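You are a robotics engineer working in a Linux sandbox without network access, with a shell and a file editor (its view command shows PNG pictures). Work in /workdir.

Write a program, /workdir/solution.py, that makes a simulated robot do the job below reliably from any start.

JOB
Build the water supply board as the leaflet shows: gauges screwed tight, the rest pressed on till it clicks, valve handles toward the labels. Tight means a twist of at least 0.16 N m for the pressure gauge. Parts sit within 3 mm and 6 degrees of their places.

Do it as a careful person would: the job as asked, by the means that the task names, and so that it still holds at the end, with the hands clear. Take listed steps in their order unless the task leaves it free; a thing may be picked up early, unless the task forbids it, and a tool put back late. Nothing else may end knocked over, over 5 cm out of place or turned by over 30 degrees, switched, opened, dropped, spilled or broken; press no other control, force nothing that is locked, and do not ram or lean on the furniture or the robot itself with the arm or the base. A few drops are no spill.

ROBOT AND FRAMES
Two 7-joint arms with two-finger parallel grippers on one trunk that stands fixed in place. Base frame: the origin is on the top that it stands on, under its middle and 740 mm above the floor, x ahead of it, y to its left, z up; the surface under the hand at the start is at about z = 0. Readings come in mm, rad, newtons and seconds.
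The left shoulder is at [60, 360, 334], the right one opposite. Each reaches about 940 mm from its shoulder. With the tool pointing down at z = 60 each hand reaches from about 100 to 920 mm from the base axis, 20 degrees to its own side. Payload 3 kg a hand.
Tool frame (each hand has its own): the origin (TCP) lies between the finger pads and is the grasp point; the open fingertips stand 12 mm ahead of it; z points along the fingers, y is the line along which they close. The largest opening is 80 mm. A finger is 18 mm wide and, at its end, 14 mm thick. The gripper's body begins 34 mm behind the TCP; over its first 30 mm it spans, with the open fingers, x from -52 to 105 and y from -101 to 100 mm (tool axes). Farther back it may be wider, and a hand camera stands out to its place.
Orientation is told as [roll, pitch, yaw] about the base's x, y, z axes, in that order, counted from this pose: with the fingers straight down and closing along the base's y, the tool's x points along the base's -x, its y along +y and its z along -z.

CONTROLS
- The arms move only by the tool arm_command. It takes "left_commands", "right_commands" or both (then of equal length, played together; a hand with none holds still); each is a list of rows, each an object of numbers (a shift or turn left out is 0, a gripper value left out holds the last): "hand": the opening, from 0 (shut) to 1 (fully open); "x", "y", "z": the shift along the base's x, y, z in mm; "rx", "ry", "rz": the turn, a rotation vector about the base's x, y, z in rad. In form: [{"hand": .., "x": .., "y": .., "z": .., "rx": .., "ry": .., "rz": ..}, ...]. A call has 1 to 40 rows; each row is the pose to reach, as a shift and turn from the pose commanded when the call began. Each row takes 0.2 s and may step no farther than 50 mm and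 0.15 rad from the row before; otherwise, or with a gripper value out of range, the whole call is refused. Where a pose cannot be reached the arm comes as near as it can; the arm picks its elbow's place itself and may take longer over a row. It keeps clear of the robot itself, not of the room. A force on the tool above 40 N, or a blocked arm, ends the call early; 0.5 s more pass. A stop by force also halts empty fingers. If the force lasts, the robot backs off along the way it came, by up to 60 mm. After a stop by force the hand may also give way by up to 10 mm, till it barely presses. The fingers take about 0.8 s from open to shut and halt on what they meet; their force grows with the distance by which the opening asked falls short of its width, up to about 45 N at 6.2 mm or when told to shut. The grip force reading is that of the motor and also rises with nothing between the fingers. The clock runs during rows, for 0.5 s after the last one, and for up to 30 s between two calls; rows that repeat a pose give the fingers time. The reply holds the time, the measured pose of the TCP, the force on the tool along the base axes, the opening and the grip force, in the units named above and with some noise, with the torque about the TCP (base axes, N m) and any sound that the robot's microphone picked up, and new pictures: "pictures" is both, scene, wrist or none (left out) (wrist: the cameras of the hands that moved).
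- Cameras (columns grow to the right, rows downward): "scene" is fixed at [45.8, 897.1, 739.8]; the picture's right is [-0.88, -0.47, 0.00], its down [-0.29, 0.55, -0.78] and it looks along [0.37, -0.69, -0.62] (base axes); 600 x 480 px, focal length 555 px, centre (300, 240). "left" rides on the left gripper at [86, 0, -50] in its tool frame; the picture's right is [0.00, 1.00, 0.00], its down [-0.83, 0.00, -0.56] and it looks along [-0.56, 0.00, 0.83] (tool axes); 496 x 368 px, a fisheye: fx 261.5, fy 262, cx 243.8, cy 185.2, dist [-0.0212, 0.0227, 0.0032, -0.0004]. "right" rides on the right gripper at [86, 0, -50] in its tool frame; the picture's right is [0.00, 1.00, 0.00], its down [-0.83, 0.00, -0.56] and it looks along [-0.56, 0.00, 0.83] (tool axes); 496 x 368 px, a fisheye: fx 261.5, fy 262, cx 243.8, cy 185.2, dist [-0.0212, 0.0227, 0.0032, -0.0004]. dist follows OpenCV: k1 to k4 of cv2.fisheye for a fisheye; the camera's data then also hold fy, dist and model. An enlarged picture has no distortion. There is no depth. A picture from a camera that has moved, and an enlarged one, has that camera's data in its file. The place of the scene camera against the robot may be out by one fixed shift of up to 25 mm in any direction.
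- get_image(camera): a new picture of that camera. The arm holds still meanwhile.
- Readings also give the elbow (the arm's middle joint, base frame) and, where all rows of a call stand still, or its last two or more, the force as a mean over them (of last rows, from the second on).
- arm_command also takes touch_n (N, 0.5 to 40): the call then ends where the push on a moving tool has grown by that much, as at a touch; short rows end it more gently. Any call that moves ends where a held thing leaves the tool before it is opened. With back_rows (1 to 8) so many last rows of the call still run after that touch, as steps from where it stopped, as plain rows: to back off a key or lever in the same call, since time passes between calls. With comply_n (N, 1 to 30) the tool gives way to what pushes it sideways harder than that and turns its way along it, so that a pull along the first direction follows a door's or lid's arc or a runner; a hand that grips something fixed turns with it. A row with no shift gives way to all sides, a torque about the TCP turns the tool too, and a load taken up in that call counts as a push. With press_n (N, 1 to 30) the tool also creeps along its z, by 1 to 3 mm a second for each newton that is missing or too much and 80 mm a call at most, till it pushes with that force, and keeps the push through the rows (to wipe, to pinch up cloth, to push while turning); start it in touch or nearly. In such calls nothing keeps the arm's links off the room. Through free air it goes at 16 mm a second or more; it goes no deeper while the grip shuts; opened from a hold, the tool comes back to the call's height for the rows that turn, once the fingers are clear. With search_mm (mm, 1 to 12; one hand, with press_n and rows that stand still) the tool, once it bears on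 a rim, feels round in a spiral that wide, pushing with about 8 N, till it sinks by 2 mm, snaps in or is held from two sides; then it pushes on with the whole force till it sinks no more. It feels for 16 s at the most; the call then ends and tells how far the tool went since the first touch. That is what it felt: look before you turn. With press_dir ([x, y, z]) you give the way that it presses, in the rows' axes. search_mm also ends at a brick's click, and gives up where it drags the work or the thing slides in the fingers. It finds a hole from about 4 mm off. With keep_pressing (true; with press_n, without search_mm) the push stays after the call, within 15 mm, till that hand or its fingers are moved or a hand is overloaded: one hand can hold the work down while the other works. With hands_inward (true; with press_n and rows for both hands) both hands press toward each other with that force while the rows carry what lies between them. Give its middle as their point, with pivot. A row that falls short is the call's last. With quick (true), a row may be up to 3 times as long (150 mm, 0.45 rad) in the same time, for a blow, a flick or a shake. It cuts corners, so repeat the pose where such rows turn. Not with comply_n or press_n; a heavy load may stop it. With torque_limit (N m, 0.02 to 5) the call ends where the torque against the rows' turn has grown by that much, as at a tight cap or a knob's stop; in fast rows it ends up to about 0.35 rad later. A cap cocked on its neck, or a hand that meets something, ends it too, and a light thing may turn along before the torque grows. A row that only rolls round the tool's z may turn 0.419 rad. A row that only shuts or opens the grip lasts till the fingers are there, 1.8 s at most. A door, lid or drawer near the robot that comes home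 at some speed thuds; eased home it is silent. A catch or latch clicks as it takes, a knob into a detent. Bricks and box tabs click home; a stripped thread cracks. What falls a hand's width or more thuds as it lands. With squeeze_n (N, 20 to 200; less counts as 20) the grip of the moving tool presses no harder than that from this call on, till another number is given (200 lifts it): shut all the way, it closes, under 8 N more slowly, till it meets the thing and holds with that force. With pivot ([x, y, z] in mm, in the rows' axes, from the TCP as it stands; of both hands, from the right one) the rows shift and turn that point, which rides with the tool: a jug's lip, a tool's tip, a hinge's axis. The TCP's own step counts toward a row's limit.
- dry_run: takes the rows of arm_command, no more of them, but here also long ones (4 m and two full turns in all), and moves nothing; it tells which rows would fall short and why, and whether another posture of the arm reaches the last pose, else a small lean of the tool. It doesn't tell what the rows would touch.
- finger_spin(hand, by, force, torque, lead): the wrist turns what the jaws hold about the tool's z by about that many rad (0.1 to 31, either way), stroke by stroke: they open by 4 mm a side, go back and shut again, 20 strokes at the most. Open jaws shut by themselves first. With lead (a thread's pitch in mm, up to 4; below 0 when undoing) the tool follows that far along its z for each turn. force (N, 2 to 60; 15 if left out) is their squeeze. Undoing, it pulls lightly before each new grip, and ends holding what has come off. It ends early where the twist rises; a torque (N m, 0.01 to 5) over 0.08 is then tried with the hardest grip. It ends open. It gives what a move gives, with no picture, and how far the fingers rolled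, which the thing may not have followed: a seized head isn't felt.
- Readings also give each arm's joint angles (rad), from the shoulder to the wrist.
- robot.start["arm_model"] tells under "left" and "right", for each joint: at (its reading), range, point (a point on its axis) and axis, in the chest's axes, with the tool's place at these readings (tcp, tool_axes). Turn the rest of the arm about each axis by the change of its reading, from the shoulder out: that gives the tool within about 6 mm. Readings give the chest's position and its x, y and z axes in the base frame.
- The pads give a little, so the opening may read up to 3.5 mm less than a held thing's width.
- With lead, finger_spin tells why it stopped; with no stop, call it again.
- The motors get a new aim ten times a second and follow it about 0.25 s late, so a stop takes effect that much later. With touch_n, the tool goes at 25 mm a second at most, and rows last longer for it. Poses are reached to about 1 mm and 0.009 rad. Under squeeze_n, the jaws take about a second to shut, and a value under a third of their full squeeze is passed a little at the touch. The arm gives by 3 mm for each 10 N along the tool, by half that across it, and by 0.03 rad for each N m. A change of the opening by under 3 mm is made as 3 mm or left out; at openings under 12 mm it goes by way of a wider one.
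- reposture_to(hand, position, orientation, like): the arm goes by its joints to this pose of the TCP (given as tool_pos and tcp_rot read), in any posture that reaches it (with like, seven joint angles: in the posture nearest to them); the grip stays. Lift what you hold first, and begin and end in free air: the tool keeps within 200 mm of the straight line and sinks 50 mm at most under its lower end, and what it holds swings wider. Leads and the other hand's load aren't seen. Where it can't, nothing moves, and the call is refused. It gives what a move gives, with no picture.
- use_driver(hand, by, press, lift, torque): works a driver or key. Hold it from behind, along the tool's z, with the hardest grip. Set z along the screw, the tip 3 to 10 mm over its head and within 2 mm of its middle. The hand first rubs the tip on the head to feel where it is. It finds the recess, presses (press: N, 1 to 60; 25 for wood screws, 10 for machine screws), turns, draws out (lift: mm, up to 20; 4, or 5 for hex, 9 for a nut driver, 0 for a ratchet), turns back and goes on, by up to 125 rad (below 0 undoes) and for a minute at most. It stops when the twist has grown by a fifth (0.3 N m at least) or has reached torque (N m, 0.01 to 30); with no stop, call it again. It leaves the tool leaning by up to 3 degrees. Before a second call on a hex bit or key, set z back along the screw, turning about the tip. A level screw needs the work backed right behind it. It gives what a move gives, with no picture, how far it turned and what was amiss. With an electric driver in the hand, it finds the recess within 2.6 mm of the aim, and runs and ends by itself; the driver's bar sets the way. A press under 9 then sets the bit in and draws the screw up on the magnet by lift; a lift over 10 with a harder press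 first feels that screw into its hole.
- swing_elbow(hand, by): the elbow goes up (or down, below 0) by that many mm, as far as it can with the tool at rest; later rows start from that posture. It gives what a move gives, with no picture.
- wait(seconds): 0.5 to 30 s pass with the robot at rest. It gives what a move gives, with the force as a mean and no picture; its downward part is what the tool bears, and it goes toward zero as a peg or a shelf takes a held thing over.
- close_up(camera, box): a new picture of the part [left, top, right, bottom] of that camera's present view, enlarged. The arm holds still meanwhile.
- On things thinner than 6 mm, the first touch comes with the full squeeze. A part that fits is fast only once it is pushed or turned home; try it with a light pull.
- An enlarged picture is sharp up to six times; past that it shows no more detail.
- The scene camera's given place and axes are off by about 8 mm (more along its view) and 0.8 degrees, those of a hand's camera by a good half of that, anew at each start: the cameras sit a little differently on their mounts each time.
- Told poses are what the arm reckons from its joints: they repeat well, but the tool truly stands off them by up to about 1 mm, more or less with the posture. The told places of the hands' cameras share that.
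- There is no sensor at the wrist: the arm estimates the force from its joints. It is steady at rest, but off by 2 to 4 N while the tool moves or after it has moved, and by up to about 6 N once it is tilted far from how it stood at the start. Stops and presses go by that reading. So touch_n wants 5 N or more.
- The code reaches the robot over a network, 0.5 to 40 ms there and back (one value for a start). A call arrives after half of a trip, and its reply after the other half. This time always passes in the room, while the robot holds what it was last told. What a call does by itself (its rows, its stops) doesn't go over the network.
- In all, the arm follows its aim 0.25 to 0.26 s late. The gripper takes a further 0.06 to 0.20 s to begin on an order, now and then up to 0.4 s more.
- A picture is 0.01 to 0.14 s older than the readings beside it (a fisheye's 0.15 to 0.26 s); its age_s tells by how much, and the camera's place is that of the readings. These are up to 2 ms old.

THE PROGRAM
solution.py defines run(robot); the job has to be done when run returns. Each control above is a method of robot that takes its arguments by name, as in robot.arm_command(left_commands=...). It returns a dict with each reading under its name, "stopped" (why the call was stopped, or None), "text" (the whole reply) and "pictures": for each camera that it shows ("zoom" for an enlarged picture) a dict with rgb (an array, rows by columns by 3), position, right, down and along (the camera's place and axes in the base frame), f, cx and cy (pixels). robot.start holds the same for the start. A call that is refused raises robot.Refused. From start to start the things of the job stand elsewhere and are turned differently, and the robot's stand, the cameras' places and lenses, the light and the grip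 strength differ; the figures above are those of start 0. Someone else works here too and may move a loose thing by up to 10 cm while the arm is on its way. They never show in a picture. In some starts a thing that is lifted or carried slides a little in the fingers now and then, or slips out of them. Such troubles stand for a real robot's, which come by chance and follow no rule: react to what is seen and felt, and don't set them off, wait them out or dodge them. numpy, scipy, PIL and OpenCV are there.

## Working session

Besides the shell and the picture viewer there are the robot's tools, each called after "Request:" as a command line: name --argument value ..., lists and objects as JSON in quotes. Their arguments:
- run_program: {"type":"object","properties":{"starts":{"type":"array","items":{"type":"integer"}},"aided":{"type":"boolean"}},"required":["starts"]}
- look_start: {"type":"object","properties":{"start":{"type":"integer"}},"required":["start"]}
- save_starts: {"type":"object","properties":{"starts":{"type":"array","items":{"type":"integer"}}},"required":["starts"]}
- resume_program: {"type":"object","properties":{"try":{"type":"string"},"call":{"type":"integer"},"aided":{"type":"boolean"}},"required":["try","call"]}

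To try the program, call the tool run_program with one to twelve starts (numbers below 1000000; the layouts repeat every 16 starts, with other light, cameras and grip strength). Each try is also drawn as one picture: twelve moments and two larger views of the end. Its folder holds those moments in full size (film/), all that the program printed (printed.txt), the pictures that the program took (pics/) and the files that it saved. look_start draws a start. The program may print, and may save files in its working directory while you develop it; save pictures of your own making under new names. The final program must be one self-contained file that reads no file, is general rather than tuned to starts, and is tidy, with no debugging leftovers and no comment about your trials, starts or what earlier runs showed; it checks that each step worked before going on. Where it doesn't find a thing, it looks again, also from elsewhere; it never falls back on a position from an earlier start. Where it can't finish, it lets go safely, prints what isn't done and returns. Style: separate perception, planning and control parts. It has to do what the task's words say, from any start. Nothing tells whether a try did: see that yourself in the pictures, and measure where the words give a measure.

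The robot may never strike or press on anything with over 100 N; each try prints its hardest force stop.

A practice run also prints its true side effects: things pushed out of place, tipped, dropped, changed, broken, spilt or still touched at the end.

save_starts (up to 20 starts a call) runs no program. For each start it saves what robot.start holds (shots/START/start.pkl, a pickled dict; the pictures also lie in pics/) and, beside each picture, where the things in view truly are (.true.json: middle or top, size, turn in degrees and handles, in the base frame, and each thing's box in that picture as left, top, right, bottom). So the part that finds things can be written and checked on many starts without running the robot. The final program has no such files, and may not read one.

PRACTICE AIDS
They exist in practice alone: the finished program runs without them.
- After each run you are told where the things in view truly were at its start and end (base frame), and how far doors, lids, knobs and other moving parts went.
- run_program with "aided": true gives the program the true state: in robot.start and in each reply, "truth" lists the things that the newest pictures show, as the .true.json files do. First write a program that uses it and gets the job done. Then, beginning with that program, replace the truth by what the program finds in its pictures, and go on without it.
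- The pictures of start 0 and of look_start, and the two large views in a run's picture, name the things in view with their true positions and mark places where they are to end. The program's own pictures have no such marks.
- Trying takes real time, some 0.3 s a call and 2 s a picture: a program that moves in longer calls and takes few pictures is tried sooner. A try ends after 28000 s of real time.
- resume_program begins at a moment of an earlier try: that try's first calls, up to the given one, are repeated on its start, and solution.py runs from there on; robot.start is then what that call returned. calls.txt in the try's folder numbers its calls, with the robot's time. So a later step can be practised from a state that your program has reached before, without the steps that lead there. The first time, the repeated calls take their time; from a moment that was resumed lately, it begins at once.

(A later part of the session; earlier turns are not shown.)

```bash
cd /workdir; cat src/00_head.py src/10_geometry.py src/20_models.py
```

```text
"""Builds the water supply board: headers into their clips, then end stops and gauges, then valves.

Lengths are in mm, angles in rad and poses are 4 x 4 matrices in the base frame.
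The file runs from the general to the particular: geometry, models, perception, planning, control, job.
"""
import copy
import itertools
from dataclasses import dataclass, field, replace
from functools import lru_cache

import cv2
import numpy as np
from scipy.sparse.csgraph import dijkstra
from scipy.spatial.transform import Rotation


# ======================================================================================================
# Geometry
# ======================================================================================================

EX, EY, UP = np.eye(3)
DEG = np.pi / 180


def unit(v):
    v = np.asarray(v, float)
    return v / (np.linalg.norm(v, axis=-1, keepdims=True) + 1e-12)


def pose(position=(0, 0, 0), axes=None):
    T = np.eye(4)
    T[:3, 3] = position
    if axes is not None:
        T[:3, :3] = axes
    return T


def shift(x=0.0, y=0.0, z=0.0):
    return pose((x, y, z))


def turn(axis, angle):
    return pose(axes=Rotation.from_rotvec(np.asarray(axis, float) * angle).as_matrix())


def nudge(six):
    """The pose of a shift and a rotation vector."""
    return pose(six[:3], Rotation.from_rotvec(six[3:6]).as_matrix())


def axes_from(z, x):
    """Axes with this z, and with x as near as can be to the given one."""
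    z = unit(z)
    x = unit(x - z * np.dot(x, z))
    return np.stack([x, np.cross(z, x), z], 1)


def inverse(T):
    return pose(-T[:3, :3].T @ T[:3, 3], T[:3, :3].T)


def carry(T, points):
    """Points moved by a pose, or by each pose of a stack."""
    points = np.asarray(points, float)
    if points.ndim == 1:
        return T[..., :3, :3] @ points + T[..., :3, 3]
    return points @ np.swapaxes(T[..., :3, :3], -1, -2) + T[..., None, :3, 3]


def heading(direction):
    return np.arctan2(direction[1], direction[0])


def angle_between(a, b):
    return np.arccos(np.clip(unit(a) @ unit(b), -1, 1))


def difference(A, B):
    """The shift and the rotation vector, in base axes, that lead from pose A to pose B."""
    return B[:3, 3] - A[:3, 3], Rotation.from_matrix(B[:3, :3] @ A[:3, :3].T).as_rotvec()


def ramp(value, low, high):
    return np.clip((value - low) / (high - low), 0, 1)


@dataclass
class Solid:
    """A convex piece: its corners give its outline, a box or a cylinder round it gives its bulk."""
    colour: str
    corners: np.ndarray
    frame: np.ndarray
    half: np.ndarray
    is_round: bool

    def moved(self, T):
        return Solid(self.colour, carry(T, self.corners), T @ self.frame, self.half, self.is_round)

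    def skin(self, spacing):
        """Points spread over the surface of the bulk."""
        ticks = [np.linspace(-h, h, int(np.ceil(2 * h / spacing)) + 1) for h in self.half]
        grid = np.stack(np.meshgrid(*ticks), -1).reshape(-1, 3)
        grid = grid[np.isclose(np.abs(grid), self.half).any(1)]
        if self.is_round:
            grid[:, :2] = unit(grid[:, :2]) * np.abs(grid[:, :2]).max(1, keepdims=True)
        return carry(self.frame, grid)


def block(colour, x, y, z):
    """A box given by its extent along each axis."""
    low, high = np.array([x, y, z], float).T
    return Solid(colour, np.array(list(itertools.product(x, y, z)), float), pose((low + high) / 2),
                 (high - low) / 2, False)


def lathe(colour, *profile, sides=24):
    """A solid of revolution about z, given by (z, radius) pairs."""
    angles = (np.arange(sides) + 0.5) * 2 * np.pi / sides
    corners = np.array([(r * np.cos(a), r * np.sin(a), z) for z, r in profile for a in angles])
    heights, radii = np.array(profile, float).T
    half = np.array([radii.max(), radii.max(), np.ptp(heights) / 2])
    return Solid(colour, corners, shift(z=heights.min() + half[2]), half, True)


class Body:
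    """A union of solids."""

    def __init__(self, solids):
        self.solids = list(solids)
        self.frames = np.array([s.frame for s in self.solids]).reshape(-1, 4, 4)
        self.halves = np.array([s.half for s in self.solids]).reshape(-1, 3)
        self.is_round = np.array([s.is_round for s in self.solids], bool)
        self.centres = self.frames[:, :3, 3]

    def __add__(self, other):
        return Body(self.solids + other.solids)

    def moved(self, T):
        return Body(s.moved(T) for s in self.solids)

    def near(self, point, reach):
        gaps = np.linalg.norm(self.centres - point, axis=1) - np.linalg.norm(self.halves, axis=1)
        return Body(itertools.compress(self.solids, gaps < reach))

    def corners(self):
        return np.concatenate([s.corners for s in self.solids])

    def skin(self, spacing):
        return np.concatenate([s.skin(spacing) for s in self.solids])

    def distance(self, points, reach=60.0):
        """The signed distance from each point to the bulk; exact up to reach."""
        flat = points.reshape(-1, 3).astype(np.float32)
        nearest = np.full(len(flat), reach, np.float32)
        extents = np.einsum('kij,kj->ki', np.abs(self.frames[:, :3, :3]), self.halves) + reach
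        near = ((self.centres + extents > flat.min(0)) & (self.centres - extents < flat.max(0))).all(1)
        for k in np.flatnonzero(near):
            axes = self.frames[k, :3, :3].T.astype(np.float32)
            x, y, z = np.abs(axes @ flat.T - (axes @ self.centres[k]).astype(np.float32)[:, None])
            hx, hy, hz = self.halves[k].astype(np.float32)
            gaps = (np.hypot(x, y) - hx, z - hz) if self.is_round[k] else (x - hx, y - hy, z - hz)
            outside = np.sqrt(sum(np.maximum(g, 0) ** 2 for g in gaps))
            np.minimum(nearest, outside + np.minimum(np.maximum.reduce(gaps), 0), out=nearest)
        return nearest.reshape(points.shape[:-1])

    def blocks(self, eye, points):
        """Whether the box round any solid lies between the eye and each point."""
        flat = points.reshape(-1, 3)
        rays = (flat - eye).astype(np.float32)
        hidden = np.zeros(len(flat), bool)
        for frame, half in zip(self.frames, self.halves):
            start = carry(inverse(frame), eye)
            if (np.abs(start) > half).any():
                steps = frame[:3, :3].T.astype(np.float32) @ rays.T + np.float32(1e-6)
                a, b = (((side * half - start).astype(np.float32)[:, None] / steps) for side in (-1, 1))
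                entry, leave = np.minimum(a, b).max(0), np.maximum(a, b).min(0)
                hidden |= (entry < leave) & (entry < 1) & (entry > 0)
        return hidden.reshape(points.shape[:-1])


NOTHING = Body([])


# ======================================================================================================
# Models: the parts, the workplace and the robot
# ======================================================================================================

# A fitting's frame has its origin in the mouth (a gauge's: the end of the thread) and z along its axis.
# A valve's handle stands out along x. A header's frame has its origin under its middle, z along the
# stubs and y toward the coloured end, like the board's.
STUB_Y = (48, -12, -72, -132)
PORT_Y = 118
STUB_TOP, PORT_TOP = 64, 46
ROW_X = {'red': 56, 'blue': -56}
VALVE_STUBS = {'red': (0, 2), 'blue': (0, 2, 3)}
BOARD_TOP, CLIP_FLOOR = 18, 30
GAUGE_PITCH, GAUGE_TORQUE = 1.4, 0.3
ALONG_X, ALONG_Y = turn(EY, np.pi / 2), turn(EX, -np.pi / 2)


def bar(colour, start, end):
    """A length of a header's octagonal bar."""
    radius = 14 / np.cos(np.pi / 8)
    return lathe(colour, (start, radius), (end, radius), sides=8).moved(shift(z=14) @ ALONG_Y)


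def header_body(colour):
    cuts = (-172, -102, -42, 18, 83, 148)
    solids = [bar('brass', a, b) for a, b in zip(cuts, cuts[1:])] + [bar(colour, 148, 172)]
    solids += [block(colour, (-4, 4), (y - 10, y + 10), (28, 28.2)) for y in (83, 18, -42, -102)]
    solids.append(lathe('brass', (28, 11), (PORT_TOP, 11)).moved(shift(y=PORT_Y)))
    for y in STUB_Y:
        solids.append(lathe('brass', (28, 11.2), (34, 11.2), sides=6).moved(shift(y=y) @ turn(UP, np.pi / 6)))
        solids.append(lathe('copper', (34, 8), (62.5, 8), (STUB_TOP, 6.7)).moved(shift(y=y)))
    return Body(solids)


SOCKET = [lathe('bore', (-0.1, 8), (0, 8)), lathe('grey', (0, 11.1), (2.4, 11.1)),
          lathe('brass', (2.4, 11.4), (3, 12), (22, 12))]


def valve_body(colour):
    return Body(SOCKET + [lathe('brass', (22, 12), (30, 13.1), (36, 13.5), (42, 13), (47, 10.8)),
                          lathe('brass', (47, 10.6), (65, 10.6)),
                          lathe('brass', (65, 5.8), (78, 5.8)),
                          lathe('brass', (13, 4), (21, 4), sides=12).moved(shift(z=36) @ ALONG_X),
                          block(colour, (21, 29), (-18.5, 18.5), (31.5, 40.5))])


STOP_BODY = Body(SOCKET + [lathe('brass', (22, 12), (26.5, 11.8), (31, 8.3))])
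GAUGE_BODY = Body([lathe('brass', (0, 6.4), (13, 6.4)),
                   lathe('brass', (13, 7.6), (21, 7.6)),
                   lathe('black', (21, 23), (22, 24), (43, 24), (44, 23)),
                   lathe('white', (44, 21.5), (44.1, 21.5))])


def all_round(count, *orientations):
    return [turn(UP, yaw) @ R for R in orientations for yaw in np.arange(count) * 2 * np.pi / count]


@dataclass(eq=False)
class Kind:
    """A kind of part.

    colours says how much each colour counts in recognising it, least_score is what a match must reach,
    rests are the ways it comes to lie and leans the turns that may come on top. The ways to hold it are (point, width): upright is that from above
    by which it is fitted, grips close across its axis and pinches along it.
    """
    name: str
    body: Body
    colours: dict
    least_score: float
    rests: list
    leans: list
    upright: tuple
    grips: list
    pinches: list
    is_round: bool = False

    def __post_init__(self):
        corners = self.body.corners()
        self.middle = (corners.min(0) + corners.max(0)) / 2
        self.radius = np.linalg.norm(corners - self.middle, axis=1).max()
        self.height = corners[:, 2].max()
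        skin = self.body.skin(12)
        self.samples = skin[np.unique(np.round(skin / 16), axis=0, return_index=True)[1]]


def stretch(width, *heights):
    return [((0, 0, z), width) for z in heights]


STANDING, HEAD_DOWN = np.eye(4), turn(EY, np.pi)
HEADERS = {colour: Kind(f'{colour} header', header_body(colour), {'brass': 1, 'copper': 1, colour: 2}, 400,
                        all_round(72, STANDING), [turn(EY, roll * DEG) for roll in (0, 45, -45, 97, -97)],
                        ((0, STUB_Y[1], 49), 16), [((0, STUB_Y[1], 46), 16)], [])
           for colour in ROW_X}
VALVES = {colour: Kind(f'{colour} valve', valve_body(colour), {'brass': 1, colour: 3}, 200,
                       all_round(24, *[turn(EY, 94 * DEG) @ turn(UP, side * 104 * DEG) for side in (1, -1)])
                       + all_round(12, STANDING),
                       [turn(EX, end + lean) for end in (0, np.pi) for lean in (0, 0.3, -0.3)],
                       ((0, 0, 58), 21.2), stretch(24, 14, 10, 6) + stretch(21.2, 56, 61) + stretch(11.6, 76),
                       [((26, y, 36), 9) for y in (-10, 10)])
          for colour in ROW_X}
STOP = Kind('end stop', STOP_BODY, {'brass': 1, 'bore': 1}, 40,
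            all_round(12, ALONG_X, turn(EY, 130 * DEG)) + [STANDING, HEAD_DOWN], [],
            ((0, 0, 24), 24), stretch(24, 7, 11, 15), stretch(31, 15.5), is_round=True)
GAUGE = Kind('gauge', GAUGE_BODY, {'black': 1, 'white': 1, 'brass': 2}, 200,
             all_round(12, ALONG_X, turn(EY, 40 * DEG)) + [STANDING, HEAD_DOWN], [],
             ((0, 0, 35), 48), stretch(48, 27, 23, 32), stretch(44, 22), is_round=True)
FITTINGS = (*VALVES.values(), GAUGE, STOP)
KINDS_OF_PART = (*HEADERS.values(), *FITTINGS)


@dataclass(eq=False)
class Part:
    kind: Kind
    pose: np.ndarray
    certainty: float = 1.0

    @property
    def body(self):
        return self.kind.body.moved(self.pose)

    @property
    def centre(self):
        return carry(self.pose, self.kind.middle)


@dataclass(eq=False)
class Place:
    """Where a part belongs: its row, and its pose and the top of what it goes on, in that row's header."""
    name: str
    kind: Kind
    row: str
    seat: np.ndarray
    rim: float


def stub_place(kind, row, k):
    return Place(f'{kind.name} on stub {k + 1} of the {row} header', kind, row,
                 shift(0, STUB_Y[k], 42.5) @ turn(UP, np.pi), STUB_TOP)


# The leaflet's steps, in its order.
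STEPS = ([Place(f'{row} header', HEADERS[row], row, np.eye(4), 20) for row in ROW_X],
         [stub_place(STOP, row, k) for row in ROW_X for k in range(4) if k not in VALVE_STUBS[row]]
         + [Place(f'gauge on the {row} header', GAUGE, row, shift(0, PORT_Y, 37), PORT_TOP) for row in ROW_X],
         [stub_place(VALVES[row], row, k) for row in ROW_X for k in VALVE_STUBS[row]])
PLACES = sum(STEPS, [])
HEADER_PLACES = {place.row: place for place in STEPS[0]}


def label(colour, x, y, length):
    return block(colour, (x - 9, x + 9), (y - length / 2, y + length / 2), (BOARD_TOP + 0.4, BOARD_TOP + 0.5))


BOARD_LABELS = Body([label(colour if k in VALVE_STUBS[colour] else 'paper', x - 42, y, 46)
                     for colour, x in ROW_X.items() for k, y in enumerate(STUB_Y)]
                    + [label(colour, x - 36, 145, 60) for colour, x in ROW_X.items()])
BOARD_BASE = Body([block('wood', (-115, 115), (-205, 205), (0, BOARD_TOP))]
                  + [block(colour, (x - 20.5, x + 20.5), (y - 8, y + 8), (BOARD_TOP, 50))
                     for colour, x in ROW_X.items() for y in (83, -102)]
                  + [block('grey', (x - 16, x + 16), (y - 4, y + 4), (BOARD_TOP, 48))
                     for x in ROW_X.values() for y in (176.4, -176.4)])
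PEGBOARD_TOP = 9
PEGBOARD_PLATE = Body([block('wood', (-133, 133), (-100, 100), (0, PEGBOARD_TOP))])
PEGBOARD = PEGBOARD_PLATE + Body(
    lathe('wood', (PEGBOARD_TOP, radius), (21, radius), sides=12).moved(shift(x, y))
    for x, radius, ys in ((-99, 7, (-66, 0, 66)), (-33, 7, (0, 66)), (33, 7, (-66, 0, 66)), (99, 16, (-66, 66)))
    for y in ys)

# The bench in the board's frame: the leaflet on its plinth, with room for how it may stand on it.
BENCH_LOW, BENCH_HIGH = np.array([-390, -620]), np.array([460, 620])
BENCH_TOP = Body([block('', (-390, 460), (-620, 620), (-40, 0))])
LEAFLET = Body([block('grey', (208, 415), (-225, 225), (0, 62))]
               + [block('grey', (-10, 110), (-228, 228), (0, 300)).moved(shift(221, 0, 62) @ turn(EY, 27 * DEG))])
NEXT_BENCH = Body([block('grey', (520, 1200), (-1000, 1000), (0, 400))])


FINGERTIP = 12


def hand_body(opening):
    """The hand in the tool frame, the four solids of its fingers first."""
    solids = []
    for side in (1, -1):
        def across(a, b):
            return sorted((side * (opening / 2 + a), side * (opening / 2 + b)))
        solids += [block('grey', (-9, 9), across(0, 15), (-7, 12)), block('grey', (-11, 11), across(9, 26), (-34, -7))]
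    return Body(solids + [block('grey', (-18, 18), (-101, 101), (-50, -34)),
                          block('grey', (-31, 31), (-102, 102), (-110, -50)),
                          block('grey', (-52, -24), (-19, 19), (-78, -38)),
                          block('grey', (66, 105), (-17, 17), (-84, -43)),
                          block('grey', (28, 90), (-17, 17), (-104, -72))])


# Each arm in Craig's convention, its joint ranges, and balls (x, y, z, radius) that cover each link.
HANDS = ('left', 'right')
SIDE = {'left': 1, 'right': -1}
OTHER = {'left': 'right', 'right': 'left'}
LINK_LENGTH = (0, 0, 0, 82.5, -82.5, 0, 88)
LINK_OFFSET = (334, 0, 316, 0, 384, 0, 0)
LINK_TWIST = np.array([0, -90, 90, 90, -90, 90, 90]) * DEG
JOINT_ZERO = np.array([0, 0, 0, 0, 0, np.pi, 0])
JOINT_LOW = np.array([-2.862, -1.727, -2.862, 0.105, -2.862, -0.575, -3.647])
JOINT_HIGH = np.array([2.862, 1.727, 2.862, 3.036, 2.862, 3.124, 2.076])
FLANGE_TO_TOOL = shift(z=207.3) @ turn(UP, np.pi)
LINK_BALLS = {
    2: [(0, 0, 65, 65), (0, 0, -65, 65), (0, -90, 0, 65), (0, -160, 0, 62)],
    3: [(0, 0, -80, 62), (30, 0, -30, 62), (82, 50, 0, 62), (82, -50, 0, 62)],
    4: [(-50, 45, 0, 62), (-82, 95, 0, 62)],
    5: [(0, 0, -220, 62), (0, 0, -165, 70), (0, 70, -110, 45), (0, -70, -110, 45), (0, 80, -55, 45),
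        (0, -80, -55, 45), (0, 70, 0, 60), (0, -70, 0, 60)],
    6: [(0, 0, 0, 60), (88, 35, 0, 58), (88, -15, 0, 58)],
    7: [(0, 0, 70, 52), (0, 55, 72, 38), (0, -55, 72, 38)],
    8: [(0, y, z, radius) for y in (-80, -40, 0, 40, 80) for z, radius in ((-82, 42), (-52, 30))]
       + [(-38, 0, -58, 28), (86, 0, -62, 30), (55, 0, -88, 28)]
       + [(0, y, -6, 24) for y in (-48, -16, 16, 48)]}
MAST = Body([block('grey', (-110, 48), (-32, 32), (0, 1000)), lathe('grey', (0, 50), (40, 50))])
ARM_FOOT = Body([lathe('grey', (0, 74), (70, 74)), lathe('grey', (70, 64), (280, 64)),
                 lathe('grey', (200, 80), (395, 80)), block('grey', (-160, 20), (-95, 95), (0, 25)),
                 block('grey', (-160, 0), (-75, 75), (25, 130))])
```

```bash
cd /workdir; cat src/25_kinematics.py src/40_planning.py
```

```text
# ======================================================================================================
# Kinematics
# ======================================================================================================

def link(joint, angle):
    """The pose of a link in the one before it, for each angle."""
    angle = np.asarray(angle, float)
    c, s, zero = np.cos(angle), np.sin(angle), np.zeros(angle.shape)
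    ct, st, offset = np.cos(LINK_TWIST[joint]), np.sin(LINK_TWIST[joint]), LINK_OFFSET[joint]
    entries = [c, -s, zero, zero + LINK_LENGTH[joint], s * ct, c * ct, zero - st, zero - st * offset,
               s * st, c * st, zero + ct, zero + ct * offset, zero, zero, zero, zero + 1]
    return np.stack(entries, -1).reshape(angle.shape + (4, 4))


def joint_signs(hand):
    return np.where(np.arange(7) % 2, (1, 1, 1, -1, 1, -1, 1), -SIDE[hand])


def arm_base(hand):
    return shift(60, 360 * SIDE[hand])


def link_poses(hand, joints):
    """The poses of the base, the seven links and the tool."""
    angles = joints * joint_signs(hand) + JOINT_ZERO
    poses = [arm_base(hand)]
    for joint in range(7):
        poses.append(poses[-1] @ link(joint, angles[..., joint]))
    return poses + [poses[-1] @ FLANGE_TO_TOOL]


def tool_pose(hand, joints):
    return link_poses(hand, joints)[-1]


def postures(hand, T, count=48):
    """Joint angles that bring the tool to a pose, in closed form for a spread of last-joint angles."""
    last = np.linspace(JOINT_LOW[6], JOINT_HIGH[6], count + 2)[1:-1] * -SIDE[hand]
    wrist = inverse(arm_base(hand)) @ T @ inverse(FLANGE_TO_TOOL) @ np.linalg.inv(link(6, last))
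    shoulder = np.einsum('nji,nj->ni', wrist[:, :3, :3], LINK_OFFSET[0] * UP - wrist[:, :3, 3])
    upper, lower, crank = LINK_OFFSET[2], LINK_OFFSET[4], LINK_LENGTH[3]
    a, b = np.hypot(upper, crank), np.hypot(lower, crank)
    found = []
    with np.errstate(invalid='ignore'):
        elbow = (np.arccos((a * a + b * b - (shoulder ** 2).sum(1)) / (2 * a * b))
                 + np.arctan2(upper, crank) + np.arctan2(lower, crank) - 2 * np.pi)
        seen = carry(np.linalg.inv(link(3, np.nan_to_num(elbow)) @ link(4, 0.0)), -upper * UP)
        rise = np.arcsin(seen[:, 2] / np.hypot(shoulder[:, 0], shoulder[:, 1]))
    for sixth in np.array([rise, np.pi - rise]) - heading(shoulder.T):
        fifth = heading(seen.T) - heading(np.einsum('nij,nj->in', link(5, sixth)[:, :3, :3], shoulder))
        R = wrist[:, :3, :3] @ (link(3, elbow) @ link(4, fifth) @ link(5, sixth))[:, :3, :3].transpose(0, 2, 1)
        for k in (1, -1):
            found.append(np.stack([np.arctan2(k * R[:, 1, 2], k * R[:, 0, 2]), k * np.arccos(R[:, 2, 2].clip(-1, 1)),
                                   np.arctan2(k * R[:, 2, 1], -k * R[:, 2, 0]), elbow, fifth, sixth, last], 1))
    joints = ((np.concatenate(found) - JOINT_ZERO) * joint_signs(hand) - JOINT_LOW) % (2 * np.pi) + JOINT_LOW
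    return joints[(joints <= JOINT_HIGH).all(1)]


BALL_RADII = np.array([ball[3] for balls in LINK_BALLS.values() for ball in balls], float)
BALL_LINKS = np.array([index for index, balls in LINK_BALLS.items() for _ in balls])


def ball_centres(hand, joints):
    poses = link_poses(hand, joints)
    return np.concatenate([carry(poses[index], np.array(balls)[:, :3]) for index, balls in LINK_BALLS.items()], -2)


def arm_body(hand, joints):
    """The links of an arm, without the hand."""
    balls = zip(ball_centres(hand, joints)[BALL_LINKS < 8], BALL_RADII)
    return Body(lathe('grey', (-r, 0.45 * r), (-0.4 * r, r), (0.4 * r, r), (r, 0.45 * r), sides=8).moved(pose(centre))
                for centre, r in balls)


FINGERS_DOWN = turn(EY, np.pi)
CAMERA_MOUNT = pose((86, 0, -50), axes_from((-0.562, 0, 0.827), EY))
FEET = {hand: ARM_FOOT.moved(arm_base(hand)) for hand in HANDS}
TRUNK = MAST + FEET['left'] + FEET['right']


# ======================================================================================================
# Planning
# ======================================================================================================

class Bench:
    """What is known of the workplace."""

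    def __init__(self, board):
        self.board = board
        self.pegboard = NOTHING
        self.loose = []
        self.fitted = {}

    def seat(self, place):
        return self.board @ shift(ROW_X[place.row], 0, CLIP_FLOOR) @ place.seat

    def missing(self, kind):
        """How many parts of a kind are still needed and not yet found."""
        needed = sum(place.kind is kind and place not in self.fitted for place in PLACES)
        return max(0, needed - sum(part.kind is kind for part in self.loose))

    def furniture(self):
        return (LEAFLET + NEXT_BENCH).moved(self.board)

    def things(self, but=()):
        """All that lies on the bench."""
        parts = [part for part in [*self.fitted.values(), *self.loose] if part not in but]
        return sum((part.body for part in parts), (BOARD_BASE + BOARD_LABELS).moved(self.board) + self.pegboard)

    def obstacles(self, but=()):
        return self.things(but) + self.furniture() + BENCH_TOP.moved(self.board)

    def lane(self):
        """Where things are carried: so that one that slips doesn't fall far, nor off the bench."""
        return Body([block('', *zip(BENCH_LOW + 50, BENCH_HIGH - 50), (0, 300))]).moved(self.board)

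    def finished(self):
        """The parts as they will stand on the finished board."""
        return sum((place.kind.body.moved(self.seat(place)) for place in PLACES), NOTHING)

    def grid(self, pitch, border):
        """Points spread over the bench top."""
        xs, ys = (np.linspace(low + border, high - border, int(round((high - low - 2 * border) / pitch)) + 1)
                  for low, high in zip(BENCH_LOW, BENCH_HIGH))
        return carry(self.board, np.array([(x, y, 0) for y in ys for x in xs]))


JOINT_WEIGHT = np.array([1.2, 1.2, 0.8, 0.8, 0.5, 0.5, 0.3])
HOME = np.array([0.0, -0.45, 0.0, 2.2, 0.0, 1.35, 0.0])
PARKED = np.array([0.45, -0.3, -1.3, 1.9, 0.0, 1.44, 0.0])
ROOM_LOW, ROOM_HIGH = np.array([-330, -880, 0]), np.array([950, 880, 1150])
MARGIN = 12


def joint_distance(a, b):
    return np.linalg.norm((a - b) * JOINT_WEIGHT, axis=-1)


def strain(joints):
    """How awkward a posture is: joints near their ends, or the elbow and the forearm twisted."""
    to_end = np.minimum(joints - JOINT_LOW, JOINT_HIGH - joints)
    return (0.15 / (to_end + 0.02)).sum(-1) + 0.25 * joints[..., 2] ** 2 + 0.1 * joints[..., 4] ** 2


@dataclass
class Way:
    """Poses for the tool to go straight through, and the posture in which the arm starts on them."""
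    poses: list
    posture: np.ndarray
    cost: float


class Space:
    """The room of one arm while the other rests.

    In transit all of the arm stays above the floor height, and its load within the lane.
    """

    def __init__(self, hand, obstacles, other_joints=PARKED, lane=NOTHING, floor=68):
        self.hand, self.lane, self.floor = hand, lane, floor
        self.tall = Body(s for s in (obstacles + MAST + FEET[OTHER[hand]]).solids if s.corners[:, 2].max() > floor)
        self.other = ball_centres(OTHER[hand], other_joints)
        self.load = np.zeros((0, 3))

    def beside(self, other_joints):
        space = copy.copy(self)
        space.other = ball_centres(OTHER[self.hand], other_joints)
        return space

    def carrying(self, kind, grasp):
        space = copy.copy(self)
        space.load = carry(inverse(grasp.local), kind.samples)
        return space

    def room(self, joints, with_hand=True):
        """For each posture, the least distance from the arm to anything."""
        centres = np.concatenate([ball_centres(self.hand, joints), carry(tool_pose(self.hand, joints), self.load)], 1)
        radii, links = np.r_[BALL_RADII, [10] * len(self.load)], np.r_[BALL_LINKS, [8] * len(self.load)]
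        chosen = links < (9 if with_hand else 8)
        centres, radii, links = centres[:, chosen], radii[chosen], links[chosen]
        gaps = np.minimum(self.tall.distance(centres, 120), (ROOM_HIGH - centres).min(-1))
        gaps = np.minimum(gaps, (centres - ROOM_LOW).min(-1))
        gaps[:, links > 2] = np.minimum(gaps, centres[..., 2] - self.floor + MARGIN)[:, links > 2]
        gaps[:, links > 4] = np.minimum(gaps[:, links > 4], FEET[self.hand].distance(centres[:, links > 4], 120))
        for mine, theirs, their_radii in ((links >= 7, centres[:, links <= 3], radii[links <= 3]),
                                          (links > 2, self.other[None], BALL_RADII)):
            apart = np.linalg.norm(centres[:, mine, None] - theirs[:, None], axis=-1) - their_radii
            gaps[:, mine] = np.minimum(gaps[:, mine], apart.min(-1))
        return (gaps - radii).min(1)

    def stray(self, joints):
        """For each posture, how far the load is outside its lane."""
        if not len(self.load):
            return np.zeros(len(joints))
        return self.lane.distance(carry(tool_pose(self.hand, joints), self.load.mean(0)), 500).clip(0, None)

    def reach(self, poses, near, with_hand=True):
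        """The best way for the tool to go straight through the poses, or None."""
        options = postures(self.hand, poses[0])
        if len(options):
            options = options[self.room(options, with_hand) > MARGIN]
        if not len(options):
            return None
        latest, cost = options, strain(options) + joint_distance(options, near)
        for T in poses[1:]:
            further = postures(self.hand, T, 144)
            if not len(further):
                return None
            steps = joint_distance(latest[:, None], further)
            latest = further[steps.argmin(1)]
            blocked = (steps.min(1) > 0.8) | (self.room(latest, with_hand=False) < MARGIN)
            cost = cost + strain(latest) / len(poses) + 100 * blocked
        return Way(poses, options[cost.argmin()], cost.min()) if cost.min() < 12 else None

    def route(self, start, goal, chance, direct=True):
        """Postures to pass through, the goal last, or None."""
        ends = np.array([start, goal])
        tight, leeway = self.room(ends) - 2, self.stray(ends).max() + 15

        def free(a, b):
            steps = np.linspace(a, b, int(joint_distance(a, b) / 0.03) + 3)
            margin = (tight + 40 * joint_distance(steps[:, None], ends)).min(1).clip(None, MARGIN)
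            return (self.room(steps) > margin).all() and self.stray(steps).max() < leeway

        if direct and free(start, goal):
            return [goal]
        for scatter in (0.15, 0.3, 0.45, 0.6):
            along, homeward = chance.uniform(-0.3, 1.3, (250, 1)).clip(0, 1), chance.uniform(0, 1, (250, 1))
            vias = start + along * (goal - start)
            vias += homeward * (HOME - vias) * (0.5, 1, 1, 1, 1, 1, 0) + chance.normal(0, scatter, vias.shape)
            vias = vias.clip(JOINT_LOW + 0.15, JOINT_HIGH - 0.15)
            nodes = np.concatenate([ends, vias[(self.room(vias) > 3 * MARGIN) & (self.stray(vias) < leeway)][:45]])
            way = shortest_way(nodes, free)
            if way:
                return way
            leeway += 60
        return None


def shortest_way(nodes, free):
    """The nodes that lead from the first to the second, in steps that are free; or None."""
    lengths = joint_distance(nodes[:, None], nodes) + 0.2
    lengths[0, 1] = lengths[1, 0] = 0
    checked = set()
    for _ in range(150):
        before = dijkstra(lengths, indices=0, return_predecessors=True)[1]
        if before[1] < 0:
            break
        way = [1]
        while way[0]:
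            way.insert(0, before[way[0]])
        for a, b in zip(way, way[1:]):
            if (a, b) not in checked and not free(nodes[a], nodes[b]):
                lengths[a, b] = lengths[b, a] = 0
                break
            checked.add((a, b))
        else:
            return list(nodes[way[1:]])
    return None


def plan_look(space, near, points, distance, blockers, earlier=(), azimuths=range(0, 360, 30), elevations=(56, 72)):
    """A posture from which the hand's camera sees the points, from another side than the earlier eyes did."""
    target, options = points.mean(0), []
    for azimuth, elevation in itertools.product(azimuths, elevations):
        level = carry(turn(UP, azimuth * DEG), EX)
        outward = level * np.cos(elevation * DEG) + UP * np.sin(elevation * DEG)
        eye = target + distance * outward
        if eye[0] < 70:
            continue
        apart = min([angle_between(outward, other - target) for other in earlier], default=np.pi)
        fault = 12 * blockers.blocks(eye, points).mean() + 8 * ramp(apart, 55 * DEG, 10 * DEG)
        for roll in (0, 50, -50):
            camera = pose(eye, axes_from(-outward, np.cross(level, UP))) @ turn(UP, roll * DEG)
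            options.append((fault + abs(roll) / 100, camera @ inverse(CAMERA_MOUNT)))
    best = (np.inf, None)
    for fault, T in sorted(options, key=lambda option: option[0]):
        way = space.reach([T], near) if fault + 1 < best[0] else None
        if way and fault + way.cost < best[0]:
            best = (fault + way.cost, way.posture)
    return best[1]


@dataclass(eq=False)
class Grasp:
    """The tool's pose in a part's frame, and the width that the fingers find there.

    The fingers come down turned by the skew, and turn the part straight as they shut.
    """
    local: np.ndarray
    width: float
    upright: bool = False
    merit: float = 0.0
    spare: float = 12.0
    skew: float = 0.0

    @property
    def opening(self):
        return self.width + self.spare + 24 * abs(self.skew)

    def tool(self, part):
        T = part.pose @ self.local
        return pose(T[:3, 3], turn(UP, self.skew)[:3, :3] @ T[:3, :3]) if self.skew else T


@lru_cache(maxsize=None)
def hand_skin(opening):
    """Points on the fingers, and on the rest of the hand."""
    solids = hand_body(opening).solids
    return Body(solids[:4]).skin(6), Body(solids[4:]).skin(14)


def hand_room(poses, opening, obstacles):
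    """For each tool pose, the least distance to the obstacles from the fingers and from the rest of the hand."""
    return np.array([obstacles.distance(carry(poses, points), 20).min(-1) for points in hand_skin(round(opening))])


def upright_grasps(kind):
    """The grasps from above by which a part can be fitted. Those are best that show the camera a valve's handle."""
    point, width = kind.upright
    yaws = (0, 180) if kind in HEADERS.values() else range(-165, 181, 15)
    return [Grasp(pose(point) @ turn(UP, (yaw + 180) * DEG) @ FINGERS_DOWN, width, True,
                  10.0 - (0 if kind.is_round else abs(yaw) / 90)) for yaw in yaws]


def side_grasps(part):
    """All other grasps that come down on a part steeply enough."""
    up = part.pose[2, :3]
    angles = np.arange(0, 360, 7.5) * DEG
    rays = np.stack([np.cos(angles), np.sin(angles), 0 * angles], 1)
    across = [(np.cross(UP, ray), ray * np.sin(lean) + UP * np.cos(lean))
              for ray in rays[::2] for lean in angles[:25:2]]
    along = [(UP, ray) for ray in rays]
    grasps = []
    for holds, ways, base in ((part.kind.grips, across, 0.0), (part.kind.pinches, along, -3.0)):
        ways = [(closing, outward) for closing, outward in ways
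                if outward @ up > np.cos(50 * DEG) and abs(closing @ up) < np.sin(33 * DEG)]
        for (rank, (point, width)), (closing, outward), flip, rise in itertools.product(
                enumerate(holds), ways, (1, -1), (3.5, 7, 10)):
            local = pose(point + rise * outward, axes_from(-outward, flip * np.cross(outward, closing)))
            merit = base - 0.25 * rank - 0.035 * rise ** 2 - 3 * angle_between(outward, up) - 4 * abs(closing @ up)
            grasps.append(Grasp(local, width, merit=merit))
    return grasps


def above(T, height=45):
    """The pose from which the tool comes down to another: as straight above it as the pads allow."""
    closing = T[:3, 1]
    return pose(height * unit(UP - closing[2] * closing)) @ T


def free_grasps(part, obstacles, skews):
    """The grasps of a resting part for which the hand has room, best first."""
    grasps = [g for g in upright_grasps(part.kind) if (part.pose @ g.local)[2, 2] < -np.cos(50 * DEG)]
    grasps = [replace(grasp, skew=skew) for grasp in grasps + side_grasps(part) for skew in skews]
    obstacles, body, found = obstacles.near(part.centre, 330), part.body, []
    for width in {grasp.width for grasp in grasps}:
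        group = [grasp for grasp in grasps if grasp.width == width]
        poses = np.array([grasp.tool(part) for grasp in group])
        rest = obstacles.distance(carry(poses, hand_skin(0)[1]), 13).min(1)
        group, poses, rest = list(itertools.compress(group, rest > 3)), poses[rest > 3], rest[rest > 3]
        for spare in (12, 7) if group else ():
            points = hand_skin(round(replace(group[0], spare=spare).opening))[0]
            fingers = obstacles.distance(carry(poses, points), 4).min(1)
            merits = 1.2 * np.minimum(fingers, 3.3) + 0.4 * np.minimum(rest, 12) + 0.25 * spare
            found += [replace(group[k], merit=group[k].merit + merits[k], spare=spare)
                      for k in np.flatnonzero(fingers > 0.8)]
    obstacles += body
    for grasp in sorted(found, key=lambda grasp: -grasp.merit):
        T = grasp.tool(part)
        if (hand_room(T, grasp.opening + 6 - grasp.spare, body) > (1, 3)).all():
            if hand_room(np.array([above(T, height) for height in (12, 26, 45)]), grasp.opening, obstacles).min() > 0.8:
                yield grasp


def taking_grasps(grasps, held, margin=2.0):
    """Those of the grasps by which the other hand can take over a part so held, best first.

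    Fingers that close across the giver's are best: between them the two pairs of pads set the part straight.
    """
    if not grasps:
        return []
    poses = inverse(held.local) @ np.array([grasp.local for grasp in grasps])
    giver = hand_body(held.width) + Body(hand_body(held.width + 12).solids[:4])
    fingers, rest = np.min([hand_room(shift(z=-away) @ poses @ shift(z=-back), opening, giver)
                            for opening, back, away in ((grasps[0].width, 0, 0), (grasps[0].width, 0, -20),
                                                        (grasps[0].opening, 0, 0), (grasps[0].opening, 20, 0))], 0)
    merits = (np.minimum(fingers, 4) + 0.2 * np.minimum(rest, 15) - 5 * np.abs(poses[:, 1, 1])
              + [grasp.merit for grasp in grasps])
    return [grasps[k] for k in np.argsort(-merits, kind='stable') if fingers[k] > margin and rest[k] > 3 * margin]


ENTRIES = [65 * UP, 40 * UP] + [carry(turn(UP, bearing * DEG), offset) for offset in ((90, 0, 65), (170, 0, 45))
                                for bearing in range(0, 360, 45)] + [15 * UP]


def plan_way_down(space, T, opening, obstacles, near=HOME):
    """A clear way down to a tool pose, from where the arm can swing with the space's load; or None."""
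    over = above(T)
    if not space.reach([over, T], near, with_hand=False):
        return None
    for offset in ENTRIES:
        line = np.array([pose(share * offset) @ over for share in np.linspace(1, 0.15, 7)])
        way = space.reach([line[0], over, T], near)
        if way and min(hand_room(line, opening, obstacles).min(), obstacles.distance(carry(line, space.load)).min()) > 3:
            return way
    return None


def plan_seatings(bench, space, grasp, place, near=HOME):
    """Ways to bring a held part down on its place."""
    obstacles, space = bench.obstacles() + TRUNK, space.carrying(place.kind, grasp)
    for yaw in range(0, 360, 30) if place.kind.is_round else (0,):
        T = bench.seat(place) @ turn(UP, yaw * DEG) @ grasp.local
        way = hand_room(T, grasp.opening, obstacles).min() > 1.5 and plan_way_down(space, T, grasp.opening, obstacles, near)
        if way:
            yield way


def seating_grasps(bench, place):
    """For each hand, the upright grasps with which it can reach a place."""
    grasps, found = upright_grasps(place.kind), {}
    for hand in HANDS:
        space = Space(hand, bench.obstacles())
        if place.kind.is_round:
            found[hand] = grasps if any(plan_seatings(bench, space, grasps[0], place)) else []
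        else:
            found[hand] = [grasp for grasp in grasps if any(plan_seatings(bench, space, grasp, place))]
    return found


@dataclass
class Pick:
    hand: str
    part: Part
    grasp: Grasp
    way: Way

    def resembles(self, other):
        move, rotation = difference(self.way.poses[-1], other.way.poses[-1])
        return self.hand == other.hand and np.linalg.norm(move) < 12 and np.linalg.norm(rotation) < 20 * DEG


def plan_picks(part, obstacles, finals=None):
    """Ways to pick up a part, best first.

    With finals, the grasps by which each hand can fit it, only those that are one of them or lead to one.
    """
    def serves(hand, grasp):
        if finals is None:
            return True
        if grasp.upright:
            return any(np.allclose(grasp.local, final.local) for final in finals[hand])
        alike = (hand, *grasp.local[2].round(1), np.linalg.norm(grasp.local[:2, 3]).round(1))
        if alike not in passable:
            passable[alike] = part.kind in FITTINGS and bool(taking_grasps(finals[OTHER[hand]], grasp))
        return passable[alike]

    spaces, obstacles, passable = {hand: Space(hand, obstacles) for hand in HANDS}, obstacles + TRUNK, {}
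    is_lying = part.kind in FITTINGS and abs(part.pose[2, 2]) < 0.5
    for skews in ([0], [-18 * DEG, 18 * DEG], [-35 * DEG, 35 * DEG])[:3 if is_lying else 1]:
        useful = (grasp for grasp in free_grasps(part, obstacles, skews) if any(serves(h, grasp) for h in HANDS))
        for grasp in itertools.islice(useful, 150):
            ways = {hand: plan_way_down(spaces[hand].carrying(part.kind, grasp), grasp.tool(part), grasp.opening,
                                        obstacles) for hand in HANDS if serves(hand, grasp)}
            for hand in sorted(filter(ways.get, ways), key=lambda hand: ways[hand].cost):
                yield Pick(hand, part, grasp, ways[hand])


def nearer_hand(point):
    return 'left' if point[1] > 0 else 'right'


def gets_shut_in(bench, part):
    """Whether a loose fitting would be in the way of the finished board, or out of reach beside it."""
    finished = bench.finished()
    gap = finished.distance(carry(part.pose, part.kind.samples), 200).min()
    if part.kind not in FITTINGS or gap > 150:
        return False
    return gap < 10 or not any(plan_picks(part, bench.obstacles(bench.loose) + finished))


@dataclass
class Meeting:
    giving: Way
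    taking: Way
    grasp: Grasp


STAND_OFF = shift(z=-70)


def plan_meetings(bench, giver, held, finals, near):
    """Ways for the hands to meet over the bench, so that the other takes a part upright; best first."""
    taker, obstacles = OTHER[giver], bench.obstacles()
    spots = bench.grid(90, 130)
    over_board = BOARD_BASE.moved(bench.board).distance(spots) < 40
    faults = np.abs(spots - (380, 0, 0)) @ (1 / 250, 1 / 300, 0) + 1.2 * over_board
    faults += 10 * ((bench.furniture() + TRUNK).distance(spots, 150) < 130)
    options = []
    for (rank, grasp), k, yaw, tip, height in itertools.product(
            enumerate(taking_grasps(finals, held)[:4]), np.argsort(faults)[:8],
            (0, 30, -30, 60, -60), (0, 25, -25), (175, 260)):
        fault = faults[k] + 0.6 * rank + abs(yaw) / 90 + abs(tip) / 60 + height / 120
        options.append((fault, grasp, pose(spots[k] + height * UP) @ turn(UP, yaw * DEG) @ turn(EX, tip * DEG)))
    options.sort(key=lambda option: option[0])
    spaces = {hand: Space(hand, obstacles) for hand in HANDS}
    for batch in range(0, len(options), 60):
        found = []
        for fault, grasp, spot in options[batch:batch + 60]:
            a, b = held.local[:3, 2], grasp.local[:3, 2]
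            between = pose(grasp.local[:3, 3], axes_from(a + b + 0.01 * held.local[:3, 0], a - b))
            T = spot @ pose(axes=axes_from(-UP, -SIDE[giver] * EY)) @ inverse(between)
            giving = spaces[giver].reach([T @ held.local, T @ held.local @ STAND_OFF], near)
            taking = giving and spaces[taker].beside(giving.posture).reach(
                [T @ grasp.local @ STAND_OFF, T @ grasp.local], HOME)
            if taking:
                found.append((fault + giving.cost + taking.cost, Meeting(giving, taking, grasp)))
        yield from (meeting for _, meeting in sorted(found, key=lambda entry: entry[0])[:3])


def resting_attitude(kind, grasp):
    """The orientation in which a part can be put down that leaves the tool the most upright."""
    outward = -grasp.local[:3, 2]
    rests = kind.rests
    if kind.is_round:
        rests = [rest @ turn(UP, heading(rest[2]) - heading(outward)) for rest in rests]
    return max(rests, key=lambda rest: rest[2, :3] @ outward)


def plan_put_downs(bench, space, kind, grasp, start, finals):
    """Ways to lay a held part on a free spot of the bench: those first from where it can go to its place."""
    spots, obstacles = bench.grid(45, 70), bench.obstacles() + TRUNK
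    around = bench.things() + bench.finished() + bench.furniture() + TRUNK
    room = np.minimum(around.distance(spots + 12 * UP, 200) - 0.6 * kind.radius, 85)
    cramped = np.maximum(0, 170 - (bench.furniture() + TRUNK).distance(spots + 12 * UP, 200))
    space, rest = space.carrying(kind, grasp), resting_attitude(kind, grasp) @ pose(-kind.middle)
    rest = shift(z=-carry(rest, kind.body.corners())[:, 2].min()) @ rest
    spare = []
    for spot in spots[np.argsort(np.linalg.norm(spots - start, axis=1) / 25 + cramped / 2 - room)[:60]]:
        ways = []
        for yaw in range(0, 360, 30):
            T = pose(spot) @ turn(UP, yaw * DEG) @ rest
            tool = T @ grasp.local
            if around.distance(carry(T, kind.samples)).min() > 15 and hand_room(tool, grasp.opening, obstacles)[1] > 5:
                ways.append(plan_way_down(space, tool, grasp.opening, obstacles))
        for way in sorted(filter(None, ways), key=lambda way: way.cost)[:2]:
            laid = Part(kind, way.poses[-1] @ inverse(grasp.local))
            if any(plan_picks(laid, bench.obstacles() + bench.finished(), finals)):
                yield way
            else:
                spare.append(way)
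    yield from spare
```

```bash
cd /workdir; cat src/50_control.py
```

```text
# ======================================================================================================
# Control
# ======================================================================================================

class Setback(Exception):
    """A step didn't go as planned. where is the spot that needs another look, if there is one."""

    def __init__(self, message, where=None):
        super().__init__(message)
        self.where = where


class Refusal(Setback):
    """The robot refused a call."""


class Rig:
    """The robot, its latest readings, and the number of clicks that it has heard."""

    def __init__(self, robot):
        self.robot, self.readings, self.clicks, self.arms = robot, dict(robot.start), 0, {}
        self.arms = {hand: Arm(self, hand) for hand in HANDS}

    def call(self, control, **arguments):
        try:
            reply = getattr(self.robot, control)(**arguments)
        except self.robot.Refused as refusal:
            raise Refusal(f'{control} was refused: {refusal}') from refusal
        self.readings.update(reply)
        self.clicks += any(sound in str(reply.get('heard')) for sound in ('snap', 'click'))
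        for arm in self.arms.values():
            arm.check_hold()
        return reply

    def body(self):
        return sum((arm_body(arm.hand, arm.joints) + hand_body(arm.opening).moved(arm.pose)
                    for arm in self.arms.values()), TRUNK)


class Arm:
    """One arm with its hand and camera, and the kind of part that it holds, by which grasp."""

    def __init__(self, rig, hand):
        self.rig, self.hand = rig, hand
        self.load, self.grasp = None, None
        self.trail, self.way = [], None
        self.calibration, self.chance = Calibration(), np.random.default_rng(0)
        self.lens = View(rig.call('get_image', camera=hand)['pictures'][hand], self.calibration)

    def reading(self, name):
        return np.array(self.rig.readings[f'{self.hand}_{name}'], float)

    @property
    def pose(self):
        axes = Rotation.from_euler('xyz', self.reading('tcp_rot')).as_matrix()
        return pose(self.reading('tool_pos'), axes) @ FINGERS_DOWN

    @property
    def joints(self):
        return self.reading('joint angles')

    @property
    def opening(self):
        return float(self.reading('grip_width'))

    @property
    def part(self):
        return Part(self.load, self.pose @ inverse(self.grasp.local))

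    def picture(self, scenery=NOTHING):
        reply = self.rig.call('get_image', camera=self.hand)
        return View(reply['pictures'][self.hand], self.calibration, self.rig.body() + scenery)

    def sight(self, scenery=NOTHING):
        """The camera as it now stands, without a new picture."""
        self.lens.told, self.lens.cover = self.pose @ CAMERA_MOUNT, self.rig.body() + scenery
        self.lens.update()
        return self.lens

    def close_up(self, centre, half, scenery=NOTHING):
        """A picture of all within half of a point, enlarged unless that fills the view."""
        middle = self.sight().project(centre).clip(20, self.lens.size - 20)
        radius = self.lens.focal[0] * np.arctan(half / np.linalg.norm(centre - self.lens.eye))
        if radius > 175:
            return self.picture(scenery)
        box = np.r_[(middle - radius).clip(0, None), np.minimum(middle + radius, self.lens.size)]
        reply = self.rig.call('close_up', camera=self.hand, box=[int(round(edge)) for edge in box])
        return View(reply['pictures']['zoom'], self.calibration, self.rig.body() + scenery)

    def check_hold(self):
        if self.load and self.opening < 3:
            lost, self.load = self.part, None
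            raise Setback(f'the {lost.kind.name} slipped out of the {self.hand} hand', lost.centre)

    def command(self, rows, **options):
        return self.rig.call('arm_command', **{f'{self.hand}_commands': rows}, **options)

    def rows(self, path, step):
        """Rows that lead the tool straight through the poses, at most step apart."""
        start, rows = self.pose, []
        for a, b in zip([start, *path], path):
            move, rotation = difference(a, b)
            count = int(max(np.linalg.norm(move) / step, np.linalg.norm(rotation) / 0.1)) + 1
            for share in np.arange(1, count + 1) / count:
                T = pose(share * move + a[:3, 3]) @ turn(rotation, share) @ pose(axes=a[:3, :3])
                values = np.concatenate(difference(start, T)).tolist()
                rows.append(dict(zip(('x', 'y', 'z', 'rx', 'ry', 'rz'), values)))
        return rows

    def can_follow(self, path):
        reply = self.rig.call('dry_run', **{f'{self.hand}_commands': self.rows(path, 30)})
        return not any('fall short' in key for key in reply)

    def short_of(self, T):
        return np.linalg.norm(T[:3, 3] - self.pose[:3, 3])

    def move(self, *path, step=20):
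        """Goes straight through the poses in free air."""
        for _ in range(3):
            rows = self.rows(path, step)
            if self.command(rows + rows[-1:])['stopped']:
                break
            if self.short_of(path[-1]) < 1.5:
                return
            path = path[-1:]
        if self.short_of(path[-1]) > 8:
            raise Setback(f'the {self.hand} hand was held up')

    def feel(self, T, force=8):
        """Goes slowly toward a pose, till it touches something. Returns how far it stopped short."""
        self.command(self.rows([T], max(2.5, self.short_of(T) / 36)), touch_n=force)
        return self.short_of(T)

    def leave(self):
        """Goes back up the way by which it came down."""
        if self.way:
            entry, over, _ = self.way.poses
            lifted = above(self.pose, max(0.0, over[2, 3] - self.pose[2, 3]))
            self.move(lifted, pose(entry[:3, 3], lifted[:3, :3]))
            self.way = None

    def travel(self, space, goal):
        """Goes by its joints to a posture. Returns whether it got there."""
        for attempt in range(4):
            route = space.route(self.joints, goal, self.chance, direct=attempt == 0)
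            if route is None:
                return False
            for posture in route:
                self.trail.append(self.joints)
                if not self.swing(posture):
                    break
            else:
                return True
        return False

    def step_back(self):
        """Retraces its last swing. Returns whether there was one."""
        return bool(self.trail) and self.swing(self.trail.pop())

    def swing(self, goal):
        start = self.joints
        count = int(np.abs(goal - start).max() / 0.8) + 1
        for posture in np.linspace(start, goal, count + 1)[1:]:
            T = tool_pose(self.hand, posture)
            angles = Rotation.from_matrix((T @ FINGERS_DOWN)[:3, :3]).as_euler('xyz')
            try:
                reply = self.rig.call('reposture_to', hand=self.hand, position=T[:3, 3].tolist(),
                                      orientation=angles.tolist(), like=posture.tolist())
            except Refusal:
                return False
            if reply['stopped'] and self.short_of(T) > 10:
                raise Setback(f'the {self.hand} arm was stopped: {reply["stopped"]}')
        return True

    def open(self, opening):
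        self.load = None
        if abs(opening - self.opening) > 1.5:
            self.command([{'hand': min(opening / 80, 1.0)}])

    def shut(self):
        """Shuts the fingers with their whole force."""
        self.command([{'hand': 0.0}] * 2)

    def take(self, kind, grasp, T):
        """Feels its way to a tool pose, and grips the part that should be there."""
        if self.feel(T) > 2.5:
            raise Setback(f'the {self.hand} hand touched something on its way to the {kind.name}', T[:3, 3])
        self.shut()
        if abs(self.opening - grasp.width) > 3.5:
            found = self.opening
            self.open(grasp.opening)
            raise Setback(f'the {self.hand} hand shut to {found:.0f} mm on the {kind.name}', T[:3, 3])
        self.load, self.grasp = kind, replace(grasp, skew=0.0, spare=12.0)

    def press(self, force, seconds, **options):
        """Presses straight down."""
        self.command([{'z': 0.0}] * int(seconds / 0.2), press_n=force, press_dir=[0, 0, -1], **options)

    def shove(self, depth):
        """Adds a short push to a press, for what takes more than a steady press may give."""
        self.command([{'z': -depth}, {'z': -depth}, {'z': 3.0}])

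    def ease(self):
        """Takes the push off what the tool bears on."""
        for _ in range(3):
            push = self.reading('force')[2]
            if push < 6:
                return
            self.command([{'z': 0.3 * (push - 2)}])

    def screw(self, torque):
        """Screws in what stands between the fingers. Returns whether its twist rose to the torque."""
        self.load = None
        for _ in range(4):
            reply = self.rig.call('finger_spin', hand=self.hand, by=12.0, force=20, torque=torque, lead=GAUGE_PITCH)
            if 'rose to the torque' in reply['text']:
                return True
        return False
```

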